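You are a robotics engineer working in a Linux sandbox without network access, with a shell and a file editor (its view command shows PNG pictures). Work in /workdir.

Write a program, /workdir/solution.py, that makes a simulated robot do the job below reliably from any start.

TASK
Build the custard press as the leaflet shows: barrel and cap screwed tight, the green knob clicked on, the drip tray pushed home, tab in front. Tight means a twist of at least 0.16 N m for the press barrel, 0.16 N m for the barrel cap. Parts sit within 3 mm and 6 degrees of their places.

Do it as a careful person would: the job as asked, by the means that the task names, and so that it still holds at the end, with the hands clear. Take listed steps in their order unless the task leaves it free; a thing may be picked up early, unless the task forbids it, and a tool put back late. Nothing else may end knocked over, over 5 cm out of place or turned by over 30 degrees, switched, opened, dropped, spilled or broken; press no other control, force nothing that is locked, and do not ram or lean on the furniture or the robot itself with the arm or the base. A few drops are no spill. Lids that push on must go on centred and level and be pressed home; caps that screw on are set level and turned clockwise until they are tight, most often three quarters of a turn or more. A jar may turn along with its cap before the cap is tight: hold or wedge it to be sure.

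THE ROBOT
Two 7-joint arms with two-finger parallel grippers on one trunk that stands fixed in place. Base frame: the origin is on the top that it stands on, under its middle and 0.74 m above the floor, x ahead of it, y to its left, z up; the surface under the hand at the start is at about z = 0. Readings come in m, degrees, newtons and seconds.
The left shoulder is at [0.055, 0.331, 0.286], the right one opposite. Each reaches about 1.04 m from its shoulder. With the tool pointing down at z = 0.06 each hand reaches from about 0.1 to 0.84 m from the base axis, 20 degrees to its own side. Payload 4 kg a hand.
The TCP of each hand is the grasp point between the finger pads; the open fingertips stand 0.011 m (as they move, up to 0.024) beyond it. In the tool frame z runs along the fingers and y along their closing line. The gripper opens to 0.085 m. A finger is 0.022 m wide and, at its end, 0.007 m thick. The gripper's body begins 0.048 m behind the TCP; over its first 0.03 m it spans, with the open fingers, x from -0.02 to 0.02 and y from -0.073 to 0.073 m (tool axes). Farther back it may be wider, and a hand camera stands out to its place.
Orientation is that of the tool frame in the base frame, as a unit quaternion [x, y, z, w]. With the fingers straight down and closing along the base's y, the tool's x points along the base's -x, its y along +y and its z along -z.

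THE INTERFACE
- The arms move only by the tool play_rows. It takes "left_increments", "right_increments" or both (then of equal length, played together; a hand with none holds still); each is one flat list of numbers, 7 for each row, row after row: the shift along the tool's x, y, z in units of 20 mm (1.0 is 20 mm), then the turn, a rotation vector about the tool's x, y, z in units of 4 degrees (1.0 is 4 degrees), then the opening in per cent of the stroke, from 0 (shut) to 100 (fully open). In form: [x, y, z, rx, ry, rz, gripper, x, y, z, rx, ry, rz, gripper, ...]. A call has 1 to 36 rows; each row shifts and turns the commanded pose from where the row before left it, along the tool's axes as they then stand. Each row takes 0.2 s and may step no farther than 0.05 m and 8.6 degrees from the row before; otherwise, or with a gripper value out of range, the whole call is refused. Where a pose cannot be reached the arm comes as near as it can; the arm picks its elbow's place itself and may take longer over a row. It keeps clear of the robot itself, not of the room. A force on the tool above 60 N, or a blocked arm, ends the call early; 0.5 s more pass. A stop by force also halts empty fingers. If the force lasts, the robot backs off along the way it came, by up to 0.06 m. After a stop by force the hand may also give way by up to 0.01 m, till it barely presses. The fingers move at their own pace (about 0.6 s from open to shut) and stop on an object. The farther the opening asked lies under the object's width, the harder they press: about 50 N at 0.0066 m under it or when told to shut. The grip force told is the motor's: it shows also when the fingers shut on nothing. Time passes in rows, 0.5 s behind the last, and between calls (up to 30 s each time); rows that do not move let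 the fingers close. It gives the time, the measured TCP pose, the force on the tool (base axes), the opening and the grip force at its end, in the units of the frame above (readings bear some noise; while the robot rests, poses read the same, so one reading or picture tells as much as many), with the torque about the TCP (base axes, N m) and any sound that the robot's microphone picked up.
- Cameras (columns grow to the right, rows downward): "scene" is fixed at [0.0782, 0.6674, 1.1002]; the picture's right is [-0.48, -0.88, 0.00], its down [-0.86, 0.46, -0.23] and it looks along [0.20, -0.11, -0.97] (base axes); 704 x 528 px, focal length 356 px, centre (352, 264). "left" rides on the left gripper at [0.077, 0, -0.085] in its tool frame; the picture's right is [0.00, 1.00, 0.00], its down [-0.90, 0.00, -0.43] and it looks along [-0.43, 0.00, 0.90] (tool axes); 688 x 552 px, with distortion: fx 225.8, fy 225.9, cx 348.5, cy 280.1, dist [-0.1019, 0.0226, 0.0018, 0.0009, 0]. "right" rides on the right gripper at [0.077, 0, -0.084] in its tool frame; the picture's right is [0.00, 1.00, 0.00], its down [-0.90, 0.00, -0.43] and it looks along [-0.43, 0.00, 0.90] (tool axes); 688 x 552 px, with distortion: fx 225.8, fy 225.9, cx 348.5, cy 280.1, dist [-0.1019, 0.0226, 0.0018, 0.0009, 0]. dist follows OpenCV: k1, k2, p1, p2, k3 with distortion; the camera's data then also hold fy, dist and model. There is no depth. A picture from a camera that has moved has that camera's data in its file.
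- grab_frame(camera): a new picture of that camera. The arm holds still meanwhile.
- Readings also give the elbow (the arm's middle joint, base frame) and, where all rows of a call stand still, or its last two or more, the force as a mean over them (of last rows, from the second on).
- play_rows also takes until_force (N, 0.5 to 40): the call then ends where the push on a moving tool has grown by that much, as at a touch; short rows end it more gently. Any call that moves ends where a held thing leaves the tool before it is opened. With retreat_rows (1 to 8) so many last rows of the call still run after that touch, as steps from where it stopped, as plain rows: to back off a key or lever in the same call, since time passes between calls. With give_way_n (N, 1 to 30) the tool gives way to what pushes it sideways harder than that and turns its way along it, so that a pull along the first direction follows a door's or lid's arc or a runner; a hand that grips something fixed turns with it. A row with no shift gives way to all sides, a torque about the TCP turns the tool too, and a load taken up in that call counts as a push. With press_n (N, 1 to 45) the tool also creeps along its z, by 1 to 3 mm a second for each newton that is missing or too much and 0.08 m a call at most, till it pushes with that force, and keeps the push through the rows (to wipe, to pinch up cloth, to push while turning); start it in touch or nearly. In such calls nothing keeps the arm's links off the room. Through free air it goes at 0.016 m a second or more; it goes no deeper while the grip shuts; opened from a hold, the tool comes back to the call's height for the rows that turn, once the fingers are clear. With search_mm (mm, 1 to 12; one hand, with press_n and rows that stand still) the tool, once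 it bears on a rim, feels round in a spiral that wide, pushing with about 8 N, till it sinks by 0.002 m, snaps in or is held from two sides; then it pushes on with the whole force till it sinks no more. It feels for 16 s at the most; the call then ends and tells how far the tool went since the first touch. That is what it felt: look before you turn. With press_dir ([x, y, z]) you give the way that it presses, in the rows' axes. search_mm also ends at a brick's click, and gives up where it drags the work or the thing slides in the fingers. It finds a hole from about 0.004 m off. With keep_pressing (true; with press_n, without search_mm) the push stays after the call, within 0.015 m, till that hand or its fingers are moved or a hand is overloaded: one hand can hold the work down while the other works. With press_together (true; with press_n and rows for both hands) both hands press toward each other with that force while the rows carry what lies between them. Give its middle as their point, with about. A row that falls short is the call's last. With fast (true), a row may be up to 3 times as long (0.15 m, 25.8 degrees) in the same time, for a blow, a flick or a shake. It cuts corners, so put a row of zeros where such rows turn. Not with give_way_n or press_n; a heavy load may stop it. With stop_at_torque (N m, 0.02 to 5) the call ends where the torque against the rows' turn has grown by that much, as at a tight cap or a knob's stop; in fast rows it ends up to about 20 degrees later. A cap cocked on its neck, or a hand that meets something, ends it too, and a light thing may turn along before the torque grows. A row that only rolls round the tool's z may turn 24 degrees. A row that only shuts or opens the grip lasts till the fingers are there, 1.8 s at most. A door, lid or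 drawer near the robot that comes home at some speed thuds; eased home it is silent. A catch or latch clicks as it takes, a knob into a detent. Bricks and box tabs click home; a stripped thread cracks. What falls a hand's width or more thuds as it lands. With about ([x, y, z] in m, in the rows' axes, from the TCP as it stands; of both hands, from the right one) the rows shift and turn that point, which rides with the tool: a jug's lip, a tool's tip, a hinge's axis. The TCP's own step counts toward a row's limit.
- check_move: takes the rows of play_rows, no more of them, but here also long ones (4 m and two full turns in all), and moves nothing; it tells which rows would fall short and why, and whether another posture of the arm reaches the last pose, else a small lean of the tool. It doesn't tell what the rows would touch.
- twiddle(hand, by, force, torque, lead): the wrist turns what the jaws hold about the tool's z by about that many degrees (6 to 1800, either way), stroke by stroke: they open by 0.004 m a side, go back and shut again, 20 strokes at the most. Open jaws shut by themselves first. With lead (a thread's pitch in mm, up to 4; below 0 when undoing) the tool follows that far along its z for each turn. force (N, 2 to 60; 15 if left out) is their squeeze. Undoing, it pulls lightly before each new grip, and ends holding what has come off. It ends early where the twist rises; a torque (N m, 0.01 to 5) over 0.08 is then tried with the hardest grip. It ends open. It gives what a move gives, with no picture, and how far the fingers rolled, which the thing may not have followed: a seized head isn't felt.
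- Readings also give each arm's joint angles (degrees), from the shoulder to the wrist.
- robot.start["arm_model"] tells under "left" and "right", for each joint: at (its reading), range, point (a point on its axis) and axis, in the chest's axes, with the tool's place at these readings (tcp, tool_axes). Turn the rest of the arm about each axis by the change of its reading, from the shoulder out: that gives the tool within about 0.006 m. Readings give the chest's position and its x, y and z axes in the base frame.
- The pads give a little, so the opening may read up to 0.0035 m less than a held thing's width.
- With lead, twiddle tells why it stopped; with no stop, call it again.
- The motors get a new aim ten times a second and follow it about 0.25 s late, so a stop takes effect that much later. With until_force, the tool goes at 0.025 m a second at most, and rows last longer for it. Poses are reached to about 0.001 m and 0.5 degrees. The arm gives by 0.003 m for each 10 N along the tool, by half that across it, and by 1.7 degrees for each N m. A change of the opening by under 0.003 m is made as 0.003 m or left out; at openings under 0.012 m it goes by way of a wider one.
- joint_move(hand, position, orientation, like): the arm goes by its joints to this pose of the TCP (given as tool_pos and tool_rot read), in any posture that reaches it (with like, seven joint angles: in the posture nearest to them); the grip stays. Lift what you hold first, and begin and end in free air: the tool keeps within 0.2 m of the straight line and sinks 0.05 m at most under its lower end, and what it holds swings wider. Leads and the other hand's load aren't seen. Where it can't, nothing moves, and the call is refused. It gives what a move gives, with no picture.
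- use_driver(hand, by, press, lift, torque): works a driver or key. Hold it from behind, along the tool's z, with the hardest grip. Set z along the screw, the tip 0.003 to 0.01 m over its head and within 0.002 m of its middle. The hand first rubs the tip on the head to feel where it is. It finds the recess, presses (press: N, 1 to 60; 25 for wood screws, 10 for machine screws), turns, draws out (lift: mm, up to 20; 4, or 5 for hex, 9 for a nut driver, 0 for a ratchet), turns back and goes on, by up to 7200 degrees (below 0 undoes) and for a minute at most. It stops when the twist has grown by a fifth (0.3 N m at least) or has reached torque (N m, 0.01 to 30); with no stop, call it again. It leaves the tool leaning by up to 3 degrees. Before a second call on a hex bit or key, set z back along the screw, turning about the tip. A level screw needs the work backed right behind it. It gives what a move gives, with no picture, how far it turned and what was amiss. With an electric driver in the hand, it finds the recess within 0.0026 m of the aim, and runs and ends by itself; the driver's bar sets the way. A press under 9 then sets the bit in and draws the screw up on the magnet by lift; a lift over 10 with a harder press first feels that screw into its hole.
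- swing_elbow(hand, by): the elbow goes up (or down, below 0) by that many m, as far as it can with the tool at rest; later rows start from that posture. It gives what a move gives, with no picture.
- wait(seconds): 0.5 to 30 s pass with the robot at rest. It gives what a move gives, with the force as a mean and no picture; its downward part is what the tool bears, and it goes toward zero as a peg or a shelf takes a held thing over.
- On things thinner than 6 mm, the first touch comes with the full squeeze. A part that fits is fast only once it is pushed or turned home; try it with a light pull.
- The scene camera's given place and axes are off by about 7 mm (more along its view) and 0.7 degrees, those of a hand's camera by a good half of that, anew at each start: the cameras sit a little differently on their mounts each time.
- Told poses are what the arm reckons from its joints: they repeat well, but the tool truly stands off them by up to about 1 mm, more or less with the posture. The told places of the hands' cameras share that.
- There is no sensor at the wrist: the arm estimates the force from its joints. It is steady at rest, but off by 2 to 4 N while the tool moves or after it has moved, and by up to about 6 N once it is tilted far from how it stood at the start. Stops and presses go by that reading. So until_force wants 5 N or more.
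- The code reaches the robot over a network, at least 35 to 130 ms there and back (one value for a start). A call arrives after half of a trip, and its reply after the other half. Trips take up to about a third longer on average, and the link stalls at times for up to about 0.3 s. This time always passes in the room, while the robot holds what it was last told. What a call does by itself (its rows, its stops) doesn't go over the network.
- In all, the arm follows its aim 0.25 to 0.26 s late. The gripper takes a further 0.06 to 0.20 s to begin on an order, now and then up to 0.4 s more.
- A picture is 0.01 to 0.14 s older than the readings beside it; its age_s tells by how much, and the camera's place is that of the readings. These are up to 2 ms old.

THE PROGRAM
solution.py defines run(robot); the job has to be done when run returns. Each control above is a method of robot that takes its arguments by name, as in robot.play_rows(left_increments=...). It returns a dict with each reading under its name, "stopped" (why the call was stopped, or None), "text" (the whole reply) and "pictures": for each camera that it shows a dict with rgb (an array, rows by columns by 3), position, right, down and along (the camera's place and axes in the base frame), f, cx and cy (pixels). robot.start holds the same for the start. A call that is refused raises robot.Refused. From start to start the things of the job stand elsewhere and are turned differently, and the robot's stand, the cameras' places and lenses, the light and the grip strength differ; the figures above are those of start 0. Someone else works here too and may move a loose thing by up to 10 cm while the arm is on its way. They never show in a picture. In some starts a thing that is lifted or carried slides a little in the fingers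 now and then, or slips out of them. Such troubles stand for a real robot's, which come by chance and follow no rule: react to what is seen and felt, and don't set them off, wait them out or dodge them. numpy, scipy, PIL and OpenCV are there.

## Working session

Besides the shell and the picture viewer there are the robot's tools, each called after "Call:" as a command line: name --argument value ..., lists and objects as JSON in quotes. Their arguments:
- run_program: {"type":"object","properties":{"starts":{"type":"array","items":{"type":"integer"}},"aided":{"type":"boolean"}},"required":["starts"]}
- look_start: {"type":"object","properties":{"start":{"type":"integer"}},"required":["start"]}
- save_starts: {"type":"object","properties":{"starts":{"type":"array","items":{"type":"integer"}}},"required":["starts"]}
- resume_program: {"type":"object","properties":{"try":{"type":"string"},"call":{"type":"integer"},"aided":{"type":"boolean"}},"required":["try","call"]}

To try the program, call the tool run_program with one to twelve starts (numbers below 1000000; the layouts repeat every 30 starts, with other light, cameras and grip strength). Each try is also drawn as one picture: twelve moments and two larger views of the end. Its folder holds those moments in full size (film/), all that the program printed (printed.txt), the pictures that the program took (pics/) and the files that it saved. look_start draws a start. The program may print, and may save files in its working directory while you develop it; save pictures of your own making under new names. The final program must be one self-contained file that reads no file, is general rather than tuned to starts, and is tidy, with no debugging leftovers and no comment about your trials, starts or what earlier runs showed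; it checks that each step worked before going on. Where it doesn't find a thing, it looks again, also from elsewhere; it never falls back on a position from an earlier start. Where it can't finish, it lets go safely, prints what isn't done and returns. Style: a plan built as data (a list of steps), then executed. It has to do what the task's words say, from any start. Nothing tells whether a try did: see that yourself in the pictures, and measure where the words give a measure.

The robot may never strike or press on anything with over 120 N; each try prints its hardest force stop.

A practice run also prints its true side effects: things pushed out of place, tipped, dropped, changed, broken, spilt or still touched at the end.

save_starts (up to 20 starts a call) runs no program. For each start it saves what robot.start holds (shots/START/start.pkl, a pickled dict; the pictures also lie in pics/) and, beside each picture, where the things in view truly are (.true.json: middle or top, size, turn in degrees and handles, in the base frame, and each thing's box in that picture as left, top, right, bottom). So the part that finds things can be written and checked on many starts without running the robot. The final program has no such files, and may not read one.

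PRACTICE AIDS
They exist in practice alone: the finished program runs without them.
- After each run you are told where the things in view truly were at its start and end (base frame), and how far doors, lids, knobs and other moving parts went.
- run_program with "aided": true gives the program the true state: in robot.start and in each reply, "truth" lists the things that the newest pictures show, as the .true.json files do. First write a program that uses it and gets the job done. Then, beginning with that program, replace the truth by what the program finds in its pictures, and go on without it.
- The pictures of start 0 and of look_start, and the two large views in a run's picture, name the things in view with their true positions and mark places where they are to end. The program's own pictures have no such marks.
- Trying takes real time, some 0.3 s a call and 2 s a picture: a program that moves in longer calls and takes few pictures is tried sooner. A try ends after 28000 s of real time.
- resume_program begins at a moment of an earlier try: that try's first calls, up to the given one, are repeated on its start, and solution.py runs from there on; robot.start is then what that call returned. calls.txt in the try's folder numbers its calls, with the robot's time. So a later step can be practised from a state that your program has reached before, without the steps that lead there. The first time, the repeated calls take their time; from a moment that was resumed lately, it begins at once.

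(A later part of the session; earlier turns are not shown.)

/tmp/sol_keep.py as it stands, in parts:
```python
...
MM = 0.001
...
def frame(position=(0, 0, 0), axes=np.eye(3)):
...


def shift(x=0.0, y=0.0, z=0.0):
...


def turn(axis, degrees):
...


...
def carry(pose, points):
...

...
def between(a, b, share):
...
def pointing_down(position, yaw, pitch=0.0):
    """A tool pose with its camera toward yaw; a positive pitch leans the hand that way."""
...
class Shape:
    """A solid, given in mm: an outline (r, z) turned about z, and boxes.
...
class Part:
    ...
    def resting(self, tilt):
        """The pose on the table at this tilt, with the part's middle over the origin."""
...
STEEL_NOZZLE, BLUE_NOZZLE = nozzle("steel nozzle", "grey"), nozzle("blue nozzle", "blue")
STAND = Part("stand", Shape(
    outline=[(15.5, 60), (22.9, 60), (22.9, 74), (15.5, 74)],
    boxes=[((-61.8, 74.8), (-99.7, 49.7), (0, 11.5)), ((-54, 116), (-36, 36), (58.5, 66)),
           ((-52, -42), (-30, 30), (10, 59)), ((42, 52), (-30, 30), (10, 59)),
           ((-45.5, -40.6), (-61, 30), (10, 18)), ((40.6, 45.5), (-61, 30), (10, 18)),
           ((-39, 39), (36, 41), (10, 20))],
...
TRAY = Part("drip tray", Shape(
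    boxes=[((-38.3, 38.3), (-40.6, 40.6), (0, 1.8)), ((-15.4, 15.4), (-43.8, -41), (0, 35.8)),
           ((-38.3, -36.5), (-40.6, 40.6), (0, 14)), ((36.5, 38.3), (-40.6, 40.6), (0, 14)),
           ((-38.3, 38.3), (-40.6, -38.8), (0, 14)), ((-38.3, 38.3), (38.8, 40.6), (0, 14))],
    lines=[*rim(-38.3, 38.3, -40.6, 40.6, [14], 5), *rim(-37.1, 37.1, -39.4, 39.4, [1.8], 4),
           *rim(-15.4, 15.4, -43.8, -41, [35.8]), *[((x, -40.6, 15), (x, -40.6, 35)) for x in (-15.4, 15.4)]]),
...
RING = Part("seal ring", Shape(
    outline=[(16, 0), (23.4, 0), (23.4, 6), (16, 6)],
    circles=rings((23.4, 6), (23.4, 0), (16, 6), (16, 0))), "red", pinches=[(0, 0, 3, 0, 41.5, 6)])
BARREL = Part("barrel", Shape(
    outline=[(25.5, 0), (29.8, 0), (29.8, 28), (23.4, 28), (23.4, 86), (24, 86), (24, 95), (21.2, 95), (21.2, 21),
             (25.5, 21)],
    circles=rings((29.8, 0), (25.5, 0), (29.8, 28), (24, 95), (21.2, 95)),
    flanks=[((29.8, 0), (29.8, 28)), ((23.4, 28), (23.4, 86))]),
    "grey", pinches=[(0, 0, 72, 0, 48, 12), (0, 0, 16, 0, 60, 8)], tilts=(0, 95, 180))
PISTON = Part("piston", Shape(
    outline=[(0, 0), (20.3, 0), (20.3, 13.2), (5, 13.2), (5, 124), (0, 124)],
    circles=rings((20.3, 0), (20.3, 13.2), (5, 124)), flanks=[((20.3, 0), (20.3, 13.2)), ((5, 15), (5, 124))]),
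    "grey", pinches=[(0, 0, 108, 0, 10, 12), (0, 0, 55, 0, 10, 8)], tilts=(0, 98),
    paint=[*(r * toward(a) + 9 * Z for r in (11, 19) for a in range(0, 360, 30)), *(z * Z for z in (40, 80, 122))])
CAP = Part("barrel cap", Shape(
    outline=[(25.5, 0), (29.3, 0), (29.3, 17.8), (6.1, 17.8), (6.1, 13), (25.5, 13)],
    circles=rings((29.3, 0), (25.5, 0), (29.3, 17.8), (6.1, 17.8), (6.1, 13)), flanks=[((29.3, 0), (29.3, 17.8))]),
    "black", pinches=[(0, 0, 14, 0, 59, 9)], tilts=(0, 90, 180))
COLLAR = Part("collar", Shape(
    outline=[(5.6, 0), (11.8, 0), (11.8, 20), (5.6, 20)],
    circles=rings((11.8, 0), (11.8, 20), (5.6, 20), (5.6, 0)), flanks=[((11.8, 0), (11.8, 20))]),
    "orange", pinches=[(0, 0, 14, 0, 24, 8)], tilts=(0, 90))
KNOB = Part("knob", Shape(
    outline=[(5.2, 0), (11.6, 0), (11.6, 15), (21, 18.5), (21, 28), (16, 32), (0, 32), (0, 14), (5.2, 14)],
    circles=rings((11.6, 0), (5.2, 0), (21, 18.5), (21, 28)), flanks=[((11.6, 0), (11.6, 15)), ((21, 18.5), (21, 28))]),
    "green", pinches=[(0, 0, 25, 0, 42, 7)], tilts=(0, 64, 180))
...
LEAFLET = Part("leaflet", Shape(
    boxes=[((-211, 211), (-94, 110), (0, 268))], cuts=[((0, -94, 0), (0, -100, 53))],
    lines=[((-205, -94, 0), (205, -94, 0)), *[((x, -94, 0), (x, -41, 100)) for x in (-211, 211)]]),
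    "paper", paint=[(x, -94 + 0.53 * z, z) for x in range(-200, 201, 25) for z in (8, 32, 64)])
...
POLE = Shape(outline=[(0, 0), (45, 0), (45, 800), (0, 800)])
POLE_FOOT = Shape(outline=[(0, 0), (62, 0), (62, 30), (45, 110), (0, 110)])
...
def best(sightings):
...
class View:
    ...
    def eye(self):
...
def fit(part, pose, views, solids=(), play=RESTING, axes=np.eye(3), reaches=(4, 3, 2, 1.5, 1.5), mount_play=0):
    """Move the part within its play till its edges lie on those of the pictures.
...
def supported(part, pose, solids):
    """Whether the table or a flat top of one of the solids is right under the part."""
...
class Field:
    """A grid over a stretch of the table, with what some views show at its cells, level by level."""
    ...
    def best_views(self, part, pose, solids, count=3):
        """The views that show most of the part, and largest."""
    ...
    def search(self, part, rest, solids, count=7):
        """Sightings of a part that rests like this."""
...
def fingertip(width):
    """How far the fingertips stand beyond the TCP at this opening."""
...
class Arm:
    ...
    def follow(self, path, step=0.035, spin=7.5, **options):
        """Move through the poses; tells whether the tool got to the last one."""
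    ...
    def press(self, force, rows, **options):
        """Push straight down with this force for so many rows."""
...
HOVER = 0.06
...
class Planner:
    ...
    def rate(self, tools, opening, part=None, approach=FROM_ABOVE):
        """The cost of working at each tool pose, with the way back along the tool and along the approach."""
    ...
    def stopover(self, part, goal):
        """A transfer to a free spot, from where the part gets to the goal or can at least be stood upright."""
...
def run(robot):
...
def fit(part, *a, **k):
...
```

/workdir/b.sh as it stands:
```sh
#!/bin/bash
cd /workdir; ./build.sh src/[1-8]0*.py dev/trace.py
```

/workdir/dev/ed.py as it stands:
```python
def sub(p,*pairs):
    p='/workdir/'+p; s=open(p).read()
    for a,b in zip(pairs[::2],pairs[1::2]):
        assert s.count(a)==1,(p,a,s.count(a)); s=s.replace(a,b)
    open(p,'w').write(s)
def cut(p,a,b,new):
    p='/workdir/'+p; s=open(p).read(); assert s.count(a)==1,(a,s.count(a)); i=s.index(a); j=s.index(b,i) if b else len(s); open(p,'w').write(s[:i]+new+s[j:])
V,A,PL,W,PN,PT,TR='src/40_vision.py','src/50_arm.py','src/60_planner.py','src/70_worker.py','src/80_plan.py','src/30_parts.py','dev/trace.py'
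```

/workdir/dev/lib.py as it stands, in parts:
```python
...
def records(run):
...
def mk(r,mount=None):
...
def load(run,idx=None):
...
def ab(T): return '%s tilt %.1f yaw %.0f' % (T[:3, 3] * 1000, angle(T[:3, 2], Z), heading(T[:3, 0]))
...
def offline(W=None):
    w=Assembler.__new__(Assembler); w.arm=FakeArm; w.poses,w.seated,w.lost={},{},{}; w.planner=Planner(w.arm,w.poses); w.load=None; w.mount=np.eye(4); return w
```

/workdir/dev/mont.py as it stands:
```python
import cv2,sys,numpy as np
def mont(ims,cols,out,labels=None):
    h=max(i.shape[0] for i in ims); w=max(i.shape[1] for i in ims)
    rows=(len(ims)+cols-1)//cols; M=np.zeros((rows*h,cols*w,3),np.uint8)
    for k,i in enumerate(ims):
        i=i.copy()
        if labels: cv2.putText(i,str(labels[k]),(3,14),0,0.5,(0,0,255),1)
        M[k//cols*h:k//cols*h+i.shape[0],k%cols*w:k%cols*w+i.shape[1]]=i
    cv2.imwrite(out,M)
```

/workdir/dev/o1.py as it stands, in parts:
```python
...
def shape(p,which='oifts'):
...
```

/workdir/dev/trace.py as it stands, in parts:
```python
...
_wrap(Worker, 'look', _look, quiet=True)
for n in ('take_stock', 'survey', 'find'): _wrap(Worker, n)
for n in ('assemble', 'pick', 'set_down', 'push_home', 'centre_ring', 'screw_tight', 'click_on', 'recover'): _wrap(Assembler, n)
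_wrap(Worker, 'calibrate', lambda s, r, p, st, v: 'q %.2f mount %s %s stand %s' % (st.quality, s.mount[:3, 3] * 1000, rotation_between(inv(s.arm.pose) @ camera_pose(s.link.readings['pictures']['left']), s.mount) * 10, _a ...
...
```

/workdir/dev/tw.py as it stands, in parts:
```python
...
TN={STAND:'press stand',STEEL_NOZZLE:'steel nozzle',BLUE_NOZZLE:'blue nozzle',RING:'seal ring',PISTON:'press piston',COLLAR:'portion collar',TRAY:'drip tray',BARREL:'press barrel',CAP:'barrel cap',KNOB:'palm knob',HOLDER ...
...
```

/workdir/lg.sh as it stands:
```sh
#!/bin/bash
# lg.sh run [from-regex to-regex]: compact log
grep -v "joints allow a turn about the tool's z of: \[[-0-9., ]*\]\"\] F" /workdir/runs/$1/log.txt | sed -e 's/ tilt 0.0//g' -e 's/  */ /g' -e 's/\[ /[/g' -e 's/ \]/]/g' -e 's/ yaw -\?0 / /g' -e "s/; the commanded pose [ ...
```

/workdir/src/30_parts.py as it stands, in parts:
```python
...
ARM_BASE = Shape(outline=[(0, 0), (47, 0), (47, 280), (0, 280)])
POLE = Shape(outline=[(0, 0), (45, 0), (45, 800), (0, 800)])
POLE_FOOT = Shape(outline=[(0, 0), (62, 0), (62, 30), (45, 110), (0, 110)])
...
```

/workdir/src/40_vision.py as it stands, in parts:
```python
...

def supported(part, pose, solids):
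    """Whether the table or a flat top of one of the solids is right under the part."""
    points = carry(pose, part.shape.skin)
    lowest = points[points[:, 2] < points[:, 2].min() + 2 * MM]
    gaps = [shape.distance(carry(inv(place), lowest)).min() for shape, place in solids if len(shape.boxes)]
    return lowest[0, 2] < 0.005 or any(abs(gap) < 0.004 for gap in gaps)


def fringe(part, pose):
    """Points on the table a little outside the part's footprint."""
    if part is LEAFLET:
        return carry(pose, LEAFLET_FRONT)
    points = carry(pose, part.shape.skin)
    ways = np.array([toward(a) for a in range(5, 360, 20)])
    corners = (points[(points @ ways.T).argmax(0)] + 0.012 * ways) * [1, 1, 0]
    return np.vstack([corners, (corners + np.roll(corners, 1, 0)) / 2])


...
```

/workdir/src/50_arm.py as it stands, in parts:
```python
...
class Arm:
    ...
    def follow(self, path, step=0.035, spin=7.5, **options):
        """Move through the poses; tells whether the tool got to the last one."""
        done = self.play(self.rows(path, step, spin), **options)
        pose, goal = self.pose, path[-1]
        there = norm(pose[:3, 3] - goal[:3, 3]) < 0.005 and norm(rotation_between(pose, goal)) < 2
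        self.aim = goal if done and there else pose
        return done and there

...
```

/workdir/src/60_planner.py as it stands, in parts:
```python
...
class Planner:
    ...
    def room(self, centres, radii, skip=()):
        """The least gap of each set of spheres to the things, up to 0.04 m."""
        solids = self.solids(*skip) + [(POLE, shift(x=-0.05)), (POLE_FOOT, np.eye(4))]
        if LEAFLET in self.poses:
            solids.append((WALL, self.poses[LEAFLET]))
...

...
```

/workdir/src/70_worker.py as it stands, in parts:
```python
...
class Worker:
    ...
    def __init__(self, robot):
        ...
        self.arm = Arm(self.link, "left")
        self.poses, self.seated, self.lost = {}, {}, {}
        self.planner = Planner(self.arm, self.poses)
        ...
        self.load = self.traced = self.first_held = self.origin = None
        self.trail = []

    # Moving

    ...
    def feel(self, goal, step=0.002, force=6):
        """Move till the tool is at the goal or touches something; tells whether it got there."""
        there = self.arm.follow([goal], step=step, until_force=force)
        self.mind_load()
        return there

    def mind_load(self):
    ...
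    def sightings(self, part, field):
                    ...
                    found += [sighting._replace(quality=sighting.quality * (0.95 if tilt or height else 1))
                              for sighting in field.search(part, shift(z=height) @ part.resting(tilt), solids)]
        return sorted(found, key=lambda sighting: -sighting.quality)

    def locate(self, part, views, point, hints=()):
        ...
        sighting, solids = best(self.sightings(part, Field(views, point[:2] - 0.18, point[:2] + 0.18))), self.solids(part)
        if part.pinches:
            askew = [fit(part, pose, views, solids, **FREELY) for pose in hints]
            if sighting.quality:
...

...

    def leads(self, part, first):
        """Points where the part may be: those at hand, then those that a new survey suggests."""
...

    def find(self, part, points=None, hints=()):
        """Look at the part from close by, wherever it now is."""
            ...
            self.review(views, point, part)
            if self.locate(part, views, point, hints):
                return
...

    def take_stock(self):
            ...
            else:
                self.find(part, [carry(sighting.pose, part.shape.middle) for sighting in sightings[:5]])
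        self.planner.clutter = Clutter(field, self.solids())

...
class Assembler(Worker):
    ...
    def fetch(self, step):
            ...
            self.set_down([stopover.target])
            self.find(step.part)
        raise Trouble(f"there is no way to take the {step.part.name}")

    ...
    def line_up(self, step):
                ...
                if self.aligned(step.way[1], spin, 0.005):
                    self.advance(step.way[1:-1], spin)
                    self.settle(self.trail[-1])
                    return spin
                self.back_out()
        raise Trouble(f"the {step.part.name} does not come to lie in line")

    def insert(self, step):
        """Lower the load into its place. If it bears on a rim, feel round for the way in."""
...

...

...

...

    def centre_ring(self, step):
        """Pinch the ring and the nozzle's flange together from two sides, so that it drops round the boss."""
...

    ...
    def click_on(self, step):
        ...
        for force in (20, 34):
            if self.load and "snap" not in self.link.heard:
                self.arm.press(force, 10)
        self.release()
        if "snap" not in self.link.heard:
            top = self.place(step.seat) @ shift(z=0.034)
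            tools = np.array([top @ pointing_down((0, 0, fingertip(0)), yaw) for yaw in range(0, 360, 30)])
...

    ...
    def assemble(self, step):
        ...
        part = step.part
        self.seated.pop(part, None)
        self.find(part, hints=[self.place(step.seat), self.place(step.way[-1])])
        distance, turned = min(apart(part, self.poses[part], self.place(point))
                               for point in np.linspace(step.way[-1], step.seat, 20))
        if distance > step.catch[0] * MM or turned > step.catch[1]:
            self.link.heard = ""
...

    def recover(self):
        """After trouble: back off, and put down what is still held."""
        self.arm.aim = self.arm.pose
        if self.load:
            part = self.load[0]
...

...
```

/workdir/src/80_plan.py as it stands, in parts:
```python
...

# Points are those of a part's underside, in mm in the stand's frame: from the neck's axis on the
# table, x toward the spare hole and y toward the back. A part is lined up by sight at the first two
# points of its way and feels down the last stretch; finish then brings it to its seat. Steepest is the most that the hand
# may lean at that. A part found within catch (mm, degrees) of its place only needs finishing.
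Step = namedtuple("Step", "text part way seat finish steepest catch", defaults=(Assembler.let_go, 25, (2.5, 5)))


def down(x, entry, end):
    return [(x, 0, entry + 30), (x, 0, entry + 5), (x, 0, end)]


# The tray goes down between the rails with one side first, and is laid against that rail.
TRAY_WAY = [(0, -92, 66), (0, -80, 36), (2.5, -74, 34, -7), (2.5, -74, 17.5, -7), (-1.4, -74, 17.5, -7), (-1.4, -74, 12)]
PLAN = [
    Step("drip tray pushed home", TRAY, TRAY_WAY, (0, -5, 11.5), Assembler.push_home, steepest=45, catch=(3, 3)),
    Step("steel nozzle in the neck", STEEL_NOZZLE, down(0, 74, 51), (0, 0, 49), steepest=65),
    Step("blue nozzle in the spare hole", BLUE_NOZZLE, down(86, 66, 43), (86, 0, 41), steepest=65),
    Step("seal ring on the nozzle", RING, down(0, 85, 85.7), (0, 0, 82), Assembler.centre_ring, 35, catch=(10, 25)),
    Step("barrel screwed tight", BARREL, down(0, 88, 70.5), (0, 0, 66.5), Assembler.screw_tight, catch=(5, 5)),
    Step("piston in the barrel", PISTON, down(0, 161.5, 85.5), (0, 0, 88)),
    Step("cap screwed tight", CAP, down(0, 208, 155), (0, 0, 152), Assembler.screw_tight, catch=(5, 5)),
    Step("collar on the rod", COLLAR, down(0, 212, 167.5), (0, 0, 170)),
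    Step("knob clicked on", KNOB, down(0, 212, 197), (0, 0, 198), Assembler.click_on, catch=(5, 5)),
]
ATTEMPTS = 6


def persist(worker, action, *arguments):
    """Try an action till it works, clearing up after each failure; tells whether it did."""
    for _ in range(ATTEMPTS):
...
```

View /workdir/v/a.png

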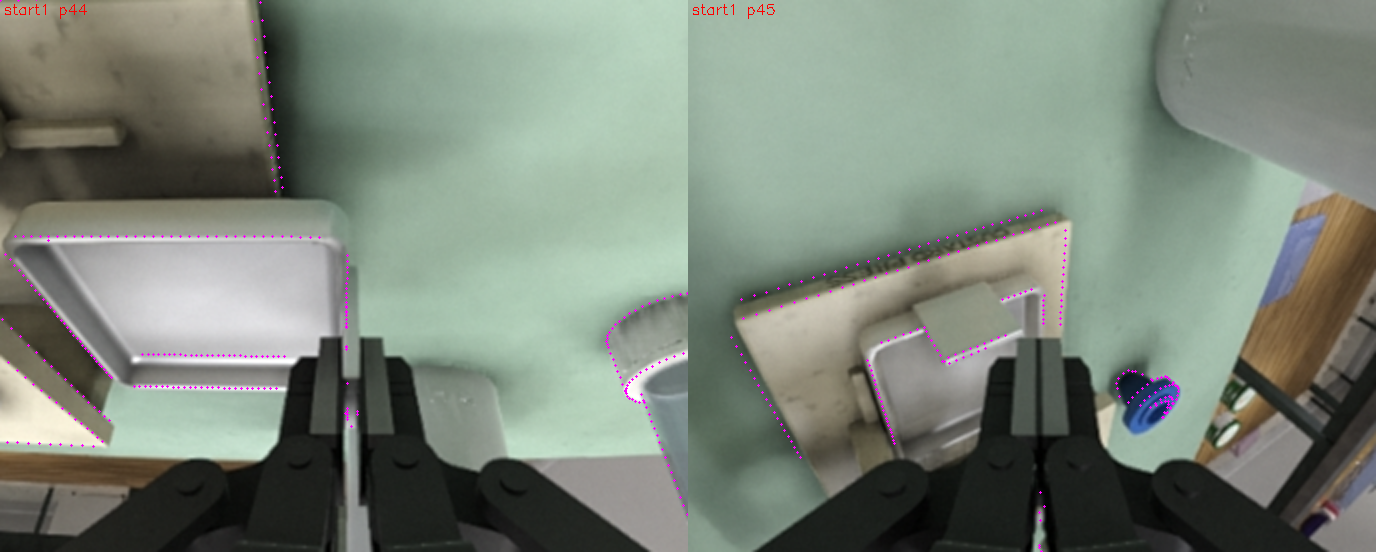

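```bash
cd /workdir && ls runs/025_start1 runs/025_start1/pics | head -30; sed -n '133,140p' runs/025_start1/calls.txt; cat dev/p3.py; grep -n "out of reach" runs/025_*/log.txt | grep -v swing_elbow | cut -c1-260
```

```text
runs/025_start1:
calls.txt
film
film.png
joints.txt
log.txt
pics
printed.txt
solution.py
views.pkl

runs/025_start1/pics:
000_left.json
000_left.png
000_right.json
000_right.png
000_scene.json
000_scene.png
005_left.json
005_left.png
008_left.json
008_left.png
010_left.json
010_left.png
012_left.json
012_left.png
015_left.json
015_left.png
020_left.json
020_left.png
133 263.3 s play_rows
134 265.2 s play_rows
135 269.2 s play_rows
136 269.2 s grab_frame
137 272.1 s play_rows
138 274.4 s play_rows
139 276.9 s play_rows
140 276.9 s grab_frame
exec(open('/workdir/dev/lib.py').read())
class R: start=_tr.start(3)
L=Arm(Link(R),'left')
class NoC:
    def depth(s,c,r): return np.zeros(c.shape[:-2])
step=PLAN[0]
for s in map(int,sys.argv[1:]):
    w=offline(); w.poses.update(tworld(s)); w.arm=w.planner.arm=L; P=w.planner; P.clutter=NoC(); t0=time.time()
    goal=w.goal(step); t=P.transfer(TRAY,w.poses[TRAY],goal); txt='direct %.1f'%t.cost if t else 'no direct'
    if not t or t.cost>9:
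        so=P.stopover(TRAY,goal); txt+=' stop %s'%(so and round(so.cost,1))
        if so and (not t or so.cost+3<t.cost): w.poses[TRAY]=so.target; t=P.transfer(TRAY,so.target,goal)
    if not t: print(s,txt); continue
    hold=t.grip.pose; pts=np.linspace(step.way[-1],step.seat,15)
    tools=np.array([w.place(p)@shift(z=MM)@hold for p in pts])
    free=np.isfinite(P.rate(tools,t.grip.width+0.02,TRAY,np.eye(4))).cumprod().sum(); y=pts[max(free-2,0)][1]
    way=np.array([w.place(p)@hold for p in step.way]); g=P.gaps(way,t.grip.width,(TRAY,))[0].min()
    seat=w.place(step.seat); res=[]
    for yy in (y,-74):
        p=P.push(seat@TAB_FACE,0.01+(-5-yy)*MM)
        res.append('none' if p is None else '%s yaw %.0f c%.1f'%(np.round(np.degrees(np.arcsin((inv(seat)@p)[:2,2]))),heading((inv(seat)@p)[:3,0]),P.rate(p[None],0.,TRAY)[0]))
    print(s,txt,'w%.0f lean %.0f'%(t.grip.width*1000,angle(hold[:3,2],-Z)),'way strain %.2f gap %.0f'%(L.strain(way).max(),g*1000),'to %.0f'%y,'| push',*res,'t%.0f'%(time.time()-t0))
runs/025_start7/log.txt:236:[475 p153 1016s c140]      . play_rows {} ['left hand out of reach, approached as far as the arm can: row 8 (row 8: the arm would meet the other arm; short by 0.015 m and 1.0 degrees)', 'stops so far: 1, the hardest at 75 N'] F [ 1.
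runs/025_start7/log.txt:237:[476 p153 1016s c140]      . play_rows {} ['left hand out of reach, approached as far as the arm can: row 1 (row 1: the arm would meet the other arm; short by 0.004 m and 0.0 degrees)', 'stops so far: 1, the hardest at 75 N'] F [ 1.
runs/025_start7/log.txt:242:[478 p153 1018s c140]     . play_rows {} ['left hand out of reach, approached as far as the arm can: row 3 (row 3: the arm would meet the other arm; short by 0.012 m and 0.0 degrees)', 'stops so far: 1, the hardest at 75 N'] F [-0.6
```

```bash
cd /workdir && cat > sum.sh <<'E'
#!/bin/bash
# sum.sh run...: anomalies only
for r in "$@"; do echo "== $r"; ./lg.sh $r | grep -E "!!|check |locate .* False|confirm .* False|grasp .* cost|insert .* ->|press ->|search_mm|out of reach.*short by|joint_move|heard" | grep -vE "!! (assemble|pick|set_down|insert) " | sed -e 's/ MB [0-9]*//' -e 's/\[[0-9]* p\([0-9]*\) \([0-9]*\)s\]/p\1/' -e 's/ held \[.*//' -e 's/ F \[.*//' | awk '{printf "%s; ", $0} /check /{print ""}' | cut -c1-900; echo; done
E
chmod +x sum.sh; ./sum.sh 025_start14 025_start21 025_start16 025_start5
```

```text
== 025_start14
p21 grasp drip tray -> cost 3.7 lean 25/25 w 31.9; p28 grasp drip tray -> cost 1.5 lean 0/0 w 31.9; p34 grasp drip tray -> cost 1.5 lean 0/0 w 31.9; p37 insert drip tray -> [-0.9 -73.6 12.5] tilt 0.1; p40 check drip tray q 0.72 [-0.9 -5. 11.8] q 0.72 [-0.5 -5.1 11.8] tilt 0.3; 
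p45 grasp steel nozzle -> cost 5.8 lean 34/25 w 46.5; p50 insert steel nozzle -> [-0.1 -0.2 50.6] tilt 0.3; p52 check steel nozzle q 0.80 [-0.1 -0.8 49.8] q 0.80 [0.1 -0.7 49.8] tilt 0.4; 
p57 grasp blue nozzle -> cost 5.1 lean 15/15 w 46.8; p60 insert blue nozzle -> [85.4 -0.6 43.5] tilt 0.3; p62 check blue nozzle q 0.74 [85.2 -0.7 41.3] q 0.74 [85.1 -1. 41.4] tilt 0.4; 
p67 grasp seal ring -> cost 3.9 lean 0/0 w 42.0; p70 insert seal ring -> [-0.5 -0. 84.9] tilt 0.2; p72 check seal ring q 0.81 [-0.2 0.1 81.7] q 0.82 [-0.2 0. 81.9] tilt 1.3; 
p77 grasp barrel -> cost 10.9 lean 35/125 w 46.8; p84 grasp barrel -> cost 4.5 lean 44/55 w 47.9; p87 locate barrel -> False ; p102 grasp barrel -> cost 11.4 lean 31/105 w 59.9; p109 grasp barrel -> cost 4.5 lean 44/55 w 47.6; p116 grasp barrel -> cost 0.0 lean 0/0 w 47.3; p117 !! inspect the barrel is not as it was in the fingers; p122 grasp barrel -> cost 9.2 lean 30/65 w 58.5; p129 grasp barrel -> cost 0.0 lean 0/0 w 47.9; p132 insert barrel -> [-0.9 -0.4 72.7] tilt 0.5; p134 check barrel q 0.52 [-0.1 0.1 64.6] q 0.52 [-0.6 0.7 65.] tilt 1.2; 
p139 grasp piston -> cost 3.2 lean 25/25 w 10.1; p142 insert piston -> [-0.2 0. 88.] tilt 0.4; p144 check piston q 0.58 [-0.4 0.4 89.] q 0.61 [-0.2 0.9 86.1] tilt 0.3; 
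p149 grasp barrel cap -> cost 0.4 lean 0/0 w 58.8; p152 insert barrel cap -> [1. 0.3 157.6] tilt 0.3; p154 check barrel cap q 0.78 [-0.2 0.3 152.1] q 0.79 [-0.1 0.1 152.1] tilt 1.0; 
p159 grasp collar -> cost 1.9 lean 0/0 w 23.2; p162 insert collar -> [-0. 0.5 168.9]; p164 check collar q 0.65 [-0.5 -0.1 169.9] q 0.67 [-0.5 -0.1 169.9] tilt 0.3; 
p169 grasp knob -> cost 0.0 lean 0/0 w 41.7; p172 insert knob -> [-0.4 -0.2 200.1] tilt 0.3; p172 press -> [-1.5 -0.8 199.4] tilt 0.2; p172 . play_rows {'press_n': 34} ['heard: snap']; p172 press -> [-1. -0.7 198.5] tilt 0.4; p174 check knob q 0.81 [-0.4 0.1 198.5] q 0.81 [-0.2 -0.1 198.5] tilt 0.6; 

== 025_start21
p18 confirm drip tray -> False q 0.01 moved [0. 0.]; p18 !! grasp the drip tray is not between the fingers; p23 grasp drip tray -> cost 3.0 lean 25/25 w 32.0; p34 grasp drip tray -> cost 1.6 lean 11/0 w 4.0; p37 insert drip tray -> [-1.4 -73.8 11.5] tilt 0.2; p40 check drip tray q 0.63 [0.7 -4.7 11.3] q 0.65 [0.8 -4.9 11.3] tilt 0.9; 
p45 grasp steel nozzle -> cost 4.0 lean 35/35 w 46.8; p48 insert steel nozzle -> [-0.5 -0.3 51.1] tilt 0.4; p50 check steel nozzle q 0.76 [0.4 0.1 49.1] q 0.76 [0.3 0.3 49.1] tilt 0.4; 
p55 grasp blue nozzle -> cost 4.6 lean 35/35 w 46.4; p62 grasp blue nozzle -> cost 1.8 lean 0/0 w 46.4; p65 insert blue nozzle -> [86.3 0.1 42.8] tilt 0.2; p67 check blue nozzle q 0.78 [86. -0.3 41.] q 0.78 [86.1 -0.2 41.] tilt 0.2; 
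p72 grasp seal ring -> cost 3.3 lean 0/0 w 41.2; p75 insert seal ring -> [-0.1 0.1 85.9] tilt 0.2; p77 check seal ring q 0.81 [-0. 0.5 81.2] q 0.80 [-0. 0.5 81.4] tilt 1.4; 
p82 grasp barrel -> cost 0.0 lean 0/0 w 47.2; p85 insert barrel -> [0.8 -0.2 72.7] tilt 0.1; p87 check barrel q 0.63 [0.1 0.1 64.8] q 0.64 [-0.2 -0.4 64.7] tilt 0.5; 
p92 grasp piston -> cost 1.4 lean 5/5 w 10.0; p95 insert piston -> [0.7 -0.7 88.2] tilt 0.1; p97 check piston q 0.55 [0.1 -0.4 87.5] q 0.57 [-0. 0.2 86.6] tilt 0.6; 
p102 grasp barrel cap -> cost 0.9 lean 0/0 w 58.8; p105 insert barrel cap -> [-0.1 -0.2 157.4] tilt 0.2; p107 check barrel cap q 0.83 [0. -0.5 151.3] q 0.85 [0.1 -0.4 151.2] tilt 0.8; 
p112 grasp collar -> cost 5.2 lean 25/25 w 24.0; p115 insert collar -> [-1.1 -1. 169.7] tilt 0.2; p117 check collar q 0.69 [-0.4 -1.1 168.6] q 0.70 [-0.4 -1.2 168.6] tilt 0.2; 
p122 grasp knob -> cost 0.0 lean 0/0 w 42.0; p125 insert knob -> [-0.5 -0.6 198.6] tilt 0.2; p125 press -> [-0. -0.7 197.7] tilt 0.3; p125 . play_rows {'press_n': 34} ['heard: snap']; p125 press -> [0.3 -0.5 196.5] tilt 0.5; p127 check knob q 0.78 [-0. -0.8 198.] q 0.77 [-0. -0.8 198.] tilt 0.3; 

== 025_start16
p19 grasp drip tray -> cost 1.7 lean 15/15 w 32.0; p22 insert drip tray -> [-1.4 -74.1 12.2] tilt 0.3; p25 check drip tray q 0.60 [0.8 -4.2 10.9] q 0.65 [-0.3 -4.1 11.2] tilt 1.9; 
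p30 grasp steel nozzle -> cost 3.3 lean 25/25 w 46.4; p33 insert steel nozzle -> [0.8 -0.5 50.4] tilt 0.2; p35 check steel nozzle q 0.78 [-0.4 -0. 49.2] q 0.77 [-0.5 0.2 49.2] tilt 0.6; 
p40 grasp blue nozzle -> cost 1.8 lean 0/0 w 46.0; p43 insert blue nozzle -> [86.5 -0.2 42.4] tilt 0.3; p45 check blue nozzle q 0.70 [86. 0.6 40.8] q 0.70 [85.9 0.6 40.8] tilt 0.1; 
p50 grasp seal ring -> cost 2.6 lean 0/0 w 41.6; p53 insert seal ring -> [-0.3 -1.2 86.] tilt 0.3; p55 check seal ring q 0.85 [0.1 0.5 81.2] q 0.85 [0.1 0.5 81.2] tilt 0.6; 
p60 grasp barrel -> cost 5.3 lean 40/55 w 48.0; p67 grasp barrel -> cost 0.0 lean 0/0 w 48.0; p70 insert barrel -> [0.9 0.5 72.7]; p72 check barrel q 0.70 [-0.2 -0.2 64.8] q 0.70 [0. 0.4 64.8] tilt 0.4; 
p77 grasp piston -> cost 0.0 lean 0/0 w 10.0; p80 insert piston -> [-0. 0.8 87.8] tilt 0.1; p82 check piston q 0.56 [-0.2 0.5 87.] q 0.60 [-0.4 0.4 85.9] tilt 0.2; 
p87 grasp barrel cap -> cost 0.3 lean 0/0 w 58.0; p90 insert barrel cap -> [-0.1 -0.2 157.8] tilt 0.1; p92 check barrel cap q 0.65 [0.6 0.6 150.5] q 0.65 [0.6 0.7 150.4] tilt 0.6; 
p97 grasp collar -> cost 1.5 lean 0/0 w 23.6; p100 insert collar -> [-0. 0.8 169.4] tilt 0.1; p102 check collar q 0.71 [-0.3 0.7 168.8] q 0.71 [0.1 0.5 168.7] tilt 1.8; 
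p107 grasp knob -> cost 0.0 lean 0/0 w 42.0; p110 insert knob -> [-0.4 -0. 199.] tilt 0.1; p110 press -> [-0.8 0.8 198.8] tilt 0.1; p110 . play_rows {'press_n': 34} ['heard: snap']; p110 press -> [-0.7 0.6 197.7] tilt 0.3; p112 check knob q 0.82 [-0.3 0.8 197.5] q 0.82 [-0.5 1. 197.5] tilt 0.7; 

== 025_start5
p19 grasp drip tray -> cost 4.1 lean 15/15 w 32.0; p22 insert drip tray -> [-1.9 -74.2 12.4] tilt 0.2; p25 check drip tray q 0.54 [0.8 -4.9 11.1] q 0.59 [0.4 -4.8 11.9] tilt 2.3; 
p30 grasp steel nozzle -> cost 2.8 lean 15/15 w 46.2; p33 insert steel nozzle -> [-0. 0.1 51.4] tilt 0.2; p35 check steel nozzle q 0.70 [-0.8 0.1 49.5] q 0.70 [-1.2 0.3 49.6] tilt 0.8; 
p40 grasp blue nozzle -> cost 8.0 lean 25/25 w 46.2; p43 insert blue nozzle -> [86.3 -0.1 43.5]; p45 check blue nozzle q 0.68 [86. -0.2 41.1] q 0.69 [86. -1. 41.2] tilt 1.9; 
p50 grasp seal ring -> cost 2.6 lean 0/0 w 42.2; p53 insert seal ring -> [0.1 0.2 85.2] tilt 0.1; p55 check seal ring q 0.81 [-0.2 -0.2 81.6] q 0.83 [-0.1 -0.3 81.8] tilt 1.2; 
p60 grasp barrel -> cost 0.0 lean 0/0 w 47.6; p63 insert barrel -> [-0.1 -0.2 72.4] tilt 0.2; p65 check barrel q 0.55 [0.3 0.3 65.9] q 0.57 [0.1 -0. 65.8] tilt 0.4; 
p70 grasp piston -> cost 2.3 lean 25/25 w 9.9; p73 insert piston -> [0. 0.2 89.] tilt 0.1; p75 check piston q 0.50 [-0.1 0.2 86.5] q 0.50 [0.3 0.7 87.] tilt 0.5; 
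p80 grasp barrel cap -> cost 0.3 lean 0/0 w 57.5; p83 insert barrel cap -> [-0.3 -0.2 157.6] tilt 0.2; p85 check barrel cap q 0.77 [-0.1 -0.4 151.5] q 0.78 [-0.1 -0.2 151.5] tilt 0.8; 
p90 grasp collar -> cost 1.8 lean 0/0 w 23.1; p93 insert collar -> [-0.1 -0.2 169.5] tilt 0.2; p95 check collar q 0.71 [-0.1 -0.3 169.3] q 0.73 [-0.3 -0.5 169.3] tilt 0.8; 
p100 grasp knob -> cost 0.0 lean 0/0 w 41.5; p103 insert knob -> [-0.3 0.4 198.9] tilt 0.3; p103 press -> [0.5 0.3 198.6] tilt 0.3; p103 press -> [1.2 1. 198.3] tilt 0.3; p103 . play_rows {'press_n': 45} ['heard: snap']; p105 check knob q 0.72 [0.5 -0. 198.] q 0.75 [0.8 0.5 198.] tilt 1.3; 
```

```bash
cd /workdir && python - <<'E'
exec(open('dev/ed.py').read())
# dead reckoning
sub(A,'''        """Move through the poses; tells whether the tool got to the last one."""
''','''        """Move through the poses; tells whether the tool got to the last one.

        The commanded pose is not told, so its reckoning is drawn toward the measured one.
        """
''',"self.aim = goal if done and there else pose","self.aim = between(goal, pose, 0.35) if done and there else pose")
sub(W,'''tells whether it got there."""
        there = self.arm.follow([goal], step=step, until_force=force)
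        self.mind_load()
        return there
''','''tells whether the way was free."""
        self.arm.follow([goal], step=step, until_force=force)
        self.mind_load()
        return not self.link.readings["stopped"]
''')
# other arm keep-out
sub(PT,"POLE = Shape(","OTHER_ARM = Shape(outline=[(0, 0), (90, 0), (90, 700), (0, 700)])\nPOLE = Shape(")
sub(PL,"solids = self.solids(*skip) + [(POLE, shift(x=-0.05)), (POLE_FOOT, np.eye(4))]",
"solids = self.solids(*skip) + [(POLE, shift(x=-0.05)), (POLE_FOOT, np.eye(4))]\n        solids.append((OTHER_ARM, frame(self.arm.shoulder * [1, -1, 0])))")
# overlap
cut(V,"def supported(part, pose, solids):","def fringe",'''def supported(part, pose, solids):
    """Whether the table or a flat top of one of the solids is right under the part."""
    points = carry(pose, part.shape.skin)
    lowest = points[points[:, 2] < points[:, 2].min() + 2 * MM]
    gaps = [shape.distance(carry(inv(place), lowest)).min() for shape, place in solids if len(shape.boxes)]
    return lowest[0, 2] < 0.005 or any(abs(gap) < 0.004 for gap in gaps)


def overlaps(part, pose, solids):
    """Whether the part would reach well into one of the solids."""
    points = carry(pose, part.shape.skin)
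    return any(shape.distance(carry(inv(place), points)).min() < -3 * MM for shape, place in solids)


''')
sub(W,'''                              for sighting in field.search(part, shift(z=height) @ part.resting(tilt), solids)]
''','''                              for sighting in field.search(part, shift(z=height) @ part.resting(tilt), solids)
                              if not (height and overlaps(part, sighting.pose, solids))]
''',
'''        if part.pinches:
            askew =''','''        if part is TRAY and sighting.quality:
            sighting = best([sighting, fit(part, sighting.pose @ turn(Z, 180), views, solids)])
        if part.pinches:
            askew =''')
cut(W,"    def leads(self, part, first):","    def find(",'''    def refresh(self):
        """Survey the table anew and follow all that has moved; gives the survey."""
        field = Field(self.survey(), *TABLE_AREA)
        for part in [part for part in self.poses if part not in (*self.seated, LEAFLET)]:
            views = field.best_views(part, self.poses[part], self.solids(*self.riders(part)))
            if views and not self.confirm(part, views, deadband=0.004):
                if (sighting := best(self.sightings(part, field))).quality >= FAIR + 0.1:
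                    self.note(part, sighting.pose)
        return field

    def suspects(self, part, sightings):
        """The points within reach where the sightings suggest that the part is."""
        points = [carry(sighting.pose, part.shape.middle) for sighting in sightings if sighting.quality > 0.12]
        return [point for point in points if norm((point - self.arm.shoulder)[:2]) < 0.7][:5]

    def leads(self, part, first):
        """Points where the part may be: those at hand, then those that a new survey suggests."""
        yield from first
        if not self.load:
            field = self.refresh()
            if self.begun(part):
                yield carry(self.begun(part)[-1], part.shape.middle)
            yield from self.suspects(part, self.sightings(part, field))

    def begun(self, part):
        """If the fitting of this part has begun: the poses along its guide, up to its seat."""
        return [self.poses[STAND] @ frame(point) for point in self.guides.get(part, ())]

''')
sub(W,"if self.locate(part, views, point, hints):","if self.locate(part, views, point, [*hints, *self.begun(part)[::-7]]):",
"self.find(part, [carry(sighting.pose, part.shape.middle) for sighting in sightings[:5]])","self.find(part, self.suspects(part, sightings))",
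"self.poses, self.seated, self.lost = {}, {}, {}","self.poses, self.seated, self.lost, self.guides = {}, {}, {}, {}",
"            self.find(step.part)\n","            self.find(step.part, hints=[stopover.target])\n",
'''                    self.advance(step.way[1:-1], spin)
                    self.settle(self.trail[-1])
                    return spin
''','''                    self.advance(step.way[1:2], spin)
                    self.settle(self.trail[-1])
                    if len(step.way) > 3:
                        self.advance(step.way[2:-1], spin)
                    return spin
''')
cut(W,"    def insert(self, step):","    def centre_ring",'''    def height(self):
        """How high the load's underside is, in mm."""
        return (self.arm.pose @ self.load[1])[2, 3] / MM

    def insert(self, step):
        """Lower the load into its guide. If it bears on a rim, feel round for the way in."""
        spin, end = self.line_up(step), step.way[-1]
        corners = np.array([(*end[:2], step.inside), end, step.seat]) * MM
        self.guides[step.part] = np.vstack([np.linspace(a, b, int(norm(b - a) / MM) + 2)
                                            for a, b in zip(corners, corners[1:])])
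        self.feel(self.tool_for(self.place(end) @ spin))
        for force in () if step.part in (TRAY, RING) else (8, 25):
            if self.height() > step.inside:
                self.arm.press(force, 5, search_mm=4)
                self.mind_load()
                self.feel(shift(z=min(0, end[2] - self.height()) * MM) @ self.arm.aim)
        if self.height() > step.inside:
            raise Trouble(f"the {step.part.name} does not go in")

    def press_in(self, step):
        """Let the part go at its seat; one that sits tight is pressed there first."""
        if not self.load:
            return self.press_from_above(step)
        for force in (18, 26, 34, 34):
            if self.height() > step.seat[2] + 3.5:
                self.arm.press(force, 15)
                self.mind_load()
        self.release()

    def press_from_above(self, step):
        """Press the part down with the fingertips on its top."""
        radii, heights = step.part.shape.outline.T
        opening = 2.4 * radii[heights == heights.max()].min()
        top = shift(z=self.poses[step.part][2, 3] + heights.max()) @ self.place((*step.seat[:2], 0))
        tools = np.array([top @ pointing_down((0, 0, fingertip(opening)), yaw) for yaw in range(0, 360, 30)])
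        tool = tools[self.planner.rate(shift(z=2 * MM) @ tools, opening, step.part).argmin()]
        self.arm.opening = opening
        self.go(shift(z=0.05) @ tool)
        self.feel(shift(z=-0.004) @ tool)
        self.arm.press(45, 25)
        self.move([shift(z=HOVER) @ self.arm.aim], step=0.012)

''')
cut(W,"            top = self.place(step.seat) @ shift(z=0.034)",'''        if "snap" not in self.link.heard:
            raise''',"            self.press_from_above(step)\n")
cut(W,"        self.find(part, hints=[self.place(step.seat)","            self.link.heard",'''        self.find(part)
        distance, turned = min((apart(part, self.poses[part], pose) for pose in self.begun(part)), default=(1, 0))
        if distance > step.catch[0] * MM or turned > step.catch[1]:
''')
sub(W,'''        """After trouble: back off, and put down what is still held."""
        self.arm.aim = self.arm.pose
''','''        """After trouble: back off, and put down what is still held."""
        self.arm.aim, self.bumped = self.arm.pose, "limit" in (self.link.readings["stopped"] or "")
''',
'''        self.seated.pop(part, None)
''','''        self.seated.pop(part, None)
        if self.bumped:
            self.refresh()
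            self.bumped = False
''',"        self.trail = []\n\n    # Moving","        self.trail, self.bumped = [], False\n\n    # Moving")
cut(PN,"# Points are those","ATTEMPTS",'''# Points are those of a part's underside, in mm in the stand's frame: from the neck's axis on the
# table, x toward the spare hole and y toward the back. A fourth value rolls the part about y.
# A part is lined up by sight at the first two points of its way and feels down the last stretch.
# Below the height "inside" it is in its guide, and "finish" brings it to its seat.
# "Steepest" is the most that the hand may lean at that.
# A part that is found within "catch" (mm, degrees) of its guide only needs finishing.
Step = namedtuple("Step", "text part way inside seat finish steepest catch",
                  defaults=(Assembler.press_in, 25, (2.5, 5)))


def down(x, entry, end):
    return [(x, 0, entry + 30), (x, 0, entry + 5), (x, 0, end)]


# The tray goes down between the rails with one side first, and is laid against that rail.
TRAY_WAY = [(0, -92, 66), (0, -80, 36), (2.5, -74, 34, -7), (2.5, -74, 17.5, -7), (-1.2, -74, 17.5, -7),
            (-1.2, -74, 12)]
PLAN = [
    Step("drip tray pushed home", TRAY, TRAY_WAY, 16, (0, -5, 11.5), Assembler.push_home, 45, (3, 3)),
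    Step("steel nozzle in the neck", STEEL_NOZZLE, down(0, 74, 51), 59, (0, 0, 49), steepest=65),
    Step("blue nozzle in the spare hole", BLUE_NOZZLE, down(86, 66, 43), 51, (86, 0, 41), steepest=65),
    Step("seal ring on the nozzle", RING, down(0, 85, 85.7), 91.5, (0, 0, 82), Assembler.centre_ring, 35, (10, 25)),
    Step("barrel screwed tight", BARREL, down(0, 88, 70.5), 76.5, (0, 0, 66.5), Assembler.screw_tight, catch=(5, 5)),
    Step("piston in the barrel", PISTON, down(0, 161.5, 85.5), 157, (0, 0, 88)),
    Step("cap screwed tight", CAP, down(0, 208, 155), 161, (0, 0, 152), Assembler.screw_tight, catch=(5, 5)),
    Step("collar on the rod", COLLAR, down(0, 212, 167.5), 208, (0, 0, 170)),
    Step("knob clicked on", KNOB, down(0, 212, 197), 203, (0, 0, 198), Assembler.click_on, catch=(5, 5)),
]
''')
sub(TR,"'centre_ring', 'screw_tight', 'click_on', 'recover')","'centre_ring', 'screw_tight', 'click_on', 'recover', 'press_from_above')","('take_stock', 'survey', 'find')","('take_stock', 'survey', 'find', 'refresh')")
sub('dev/lib.py',"w.poses,w.seated,w.lost={},{},{};","w.poses,w.seated,w.lost,w.guides={},{},{},{};")
E
./b.sh; python -c "import solution"; cat dev/t6.py; grep -n "def click_on" -A16 src/70_worker.py
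```

```text
# t6.py run part pics pics ... : locate offline, compare with the truth
exec(open('/workdir/dev/lib.py').read())
run,name=sys.argv[1:3]; part=next(p for p in TN if p.name.startswith(name)); R=records(run); ims=[]
for g in sys.argv[3:]:
    idx=[int(k)-1 for k in g.split(',')]; vs=[mk(R[i]) for i in idx]
    w=offline(); w.poses.update({p:T for p,T in vs[-1].poses.items() if p is not part})
    t=R[idx[-1]]['truth']; t=t.get('things',[]) if isinstance(t,dict) else t or []
    t=next((x for x in t if x['name']==TN[part]),None)
    pt=np.array(t['centre']) if t else carry(vs[-1].poses[part],part.shape.middle)
    t0=time.time(); S=w.sightings(part,Field(vs,pt[:2]-.18,pt[:2]+.18)); t1=time.time()
    L=[fit_near(part,list(leaning(part,s.pose)),vs,w.solids(part),**FREELY) for s in S[:1]]
    print(g,'truth',t and (np.array(t['centre'])*1000,t['tilt'],t['yaw']),'t %.1f %.1f'%(t1-t0,time.time()-t1))
    for s in S[:2]+L: print('   %.2f'%s.quality,carry(s.pose,part.shape.middle)*1000,ab(s.pose))
    b=best(S+L)
    ims+=[cv2.resize(overlay(v,[(part,b.pose)],2,40,w.solids(part)),(330,330)) for v in vs]
mont(ims,4,'/workdir/v/a.png',['']*len(ims))
545:    def click_on(self, step):
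546-        """Press the knob till it is heard to snap: in the grip first, then from above with the shut fingers."""
547-        for force in (20, 34):
548-            if self.load and "snap" not in self.link.heard:
549-                self.arm.press(force, 10)
550-        self.release()
551-        if "snap" not in self.link.heard:
552-            self.press_from_above(step)
553-        if "snap" not in self.link.heard:
554-            raise Trouble("the knob did not click")
555-
556-    def check(self, step):
557-        """See from two sides that the part sits in its place."""
558-        part = step.part
559-        views = self.observe(carry(self.place(step.seat), np.multiply(part.pinches[0][:3], MM)), part, distance=0.2)
560-        if not self.confirm(STAND, views):
561-            self.find(STAND)
```

```bash
cd /workdir && sed -i 's/Assembler.push_home, 45, (3, 3))/Assembler.push_home, 45, (3.5, 4.5))/' src/80_plan.py && ./b.sh && cat > dev/t12.py <<'E'
# t12.py run part pics.. : locate with the guide as hints
exec(open('/workdir/dev/lib.py').read())
run,name=sys.argv[1:3]; part=next(p for p in TN if p.name.startswith(name)); R=records(run); step=next(s for s in PLAN if s.part is part)
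for g in sys.argv[3:]:
    idx=[int(k)-1 for k in g.split(',')]; vs=[mk(R[i]) for i in idx]
    w=offline(); w.poses.update({p:T for p,T in vs[-1].poses.items() if p is not part}); end=step.way[-1]
    corners = np.array([(*end[:2], step.inside), end, step.seat]) * MM
    w.guides[part] = np.vstack([np.linspace(a, b, int(norm(b - a) / MM) + 2) for a, b in zip(corners, corners[1:])])
    t0=time.time(); ok=w.locate(part,vs,w.place(step.seat)[:3,3],w.begun(part)[::-7])
    print(g,ok,ok and ab(inv(w.poses[STAND])@w.poses[part]),ok and min(apart(part,w.poses[part],p) for p in w.begun(part)),'t %.1f'%(time.time()-t0))
E
python dev/t12.py 025_start1 drip 48,49 50,51 52,53 46,47; python dev/t12.py 025_start5 piston 74,75 66,67 64,65;  python dev/t12.py 025_start5 collar 94,95 84,85
```

```text
48,49 True [  0.1 -39.2  11.8] tilt 0.0 yaw -1 (np.float64(0.0007096670727353218), np.float64(1.387059507090292)) t 8.9
50,51 True [ -0.5 -39.3   8.7] tilt 0.0 yaw 0 (np.float64(0.0030415688176488754), np.float64(0.391769707908731)) t 8.9
52,53 True [ -0.4 -40.1  12.4] tilt 0.0 yaw -0 (np.float64(0.0007858430857191835), np.float64(0.16533128146202106)) t 10.3
46,47 True [ -1.2 -39.8  11.5] tilt 0.0 yaw -0 (np.float64(0.0006812059276299105), np.float64(0.1669156973837135)) t 11.5
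74,75 True [-0.2 -0.  86.5] tilt 0.0 yaw -0 (np.float64(0.00024177977478360852), np.float64(0.0)) t 7.6
66,67 False False False t 3.6
64,65 False False False t 7.1
94,95 True [ -0.1  -0.1 169.3] tilt 0.0 yaw 0 (np.float64(0.00018767347949139664), np.float64(0.0)) t 2.0
84,85 True [ -23.7 -163.9    0. ] tilt 0.0 yaw 41 (np.float64(0.2355502138167267), np.float64(0.0)) t 1.4
```

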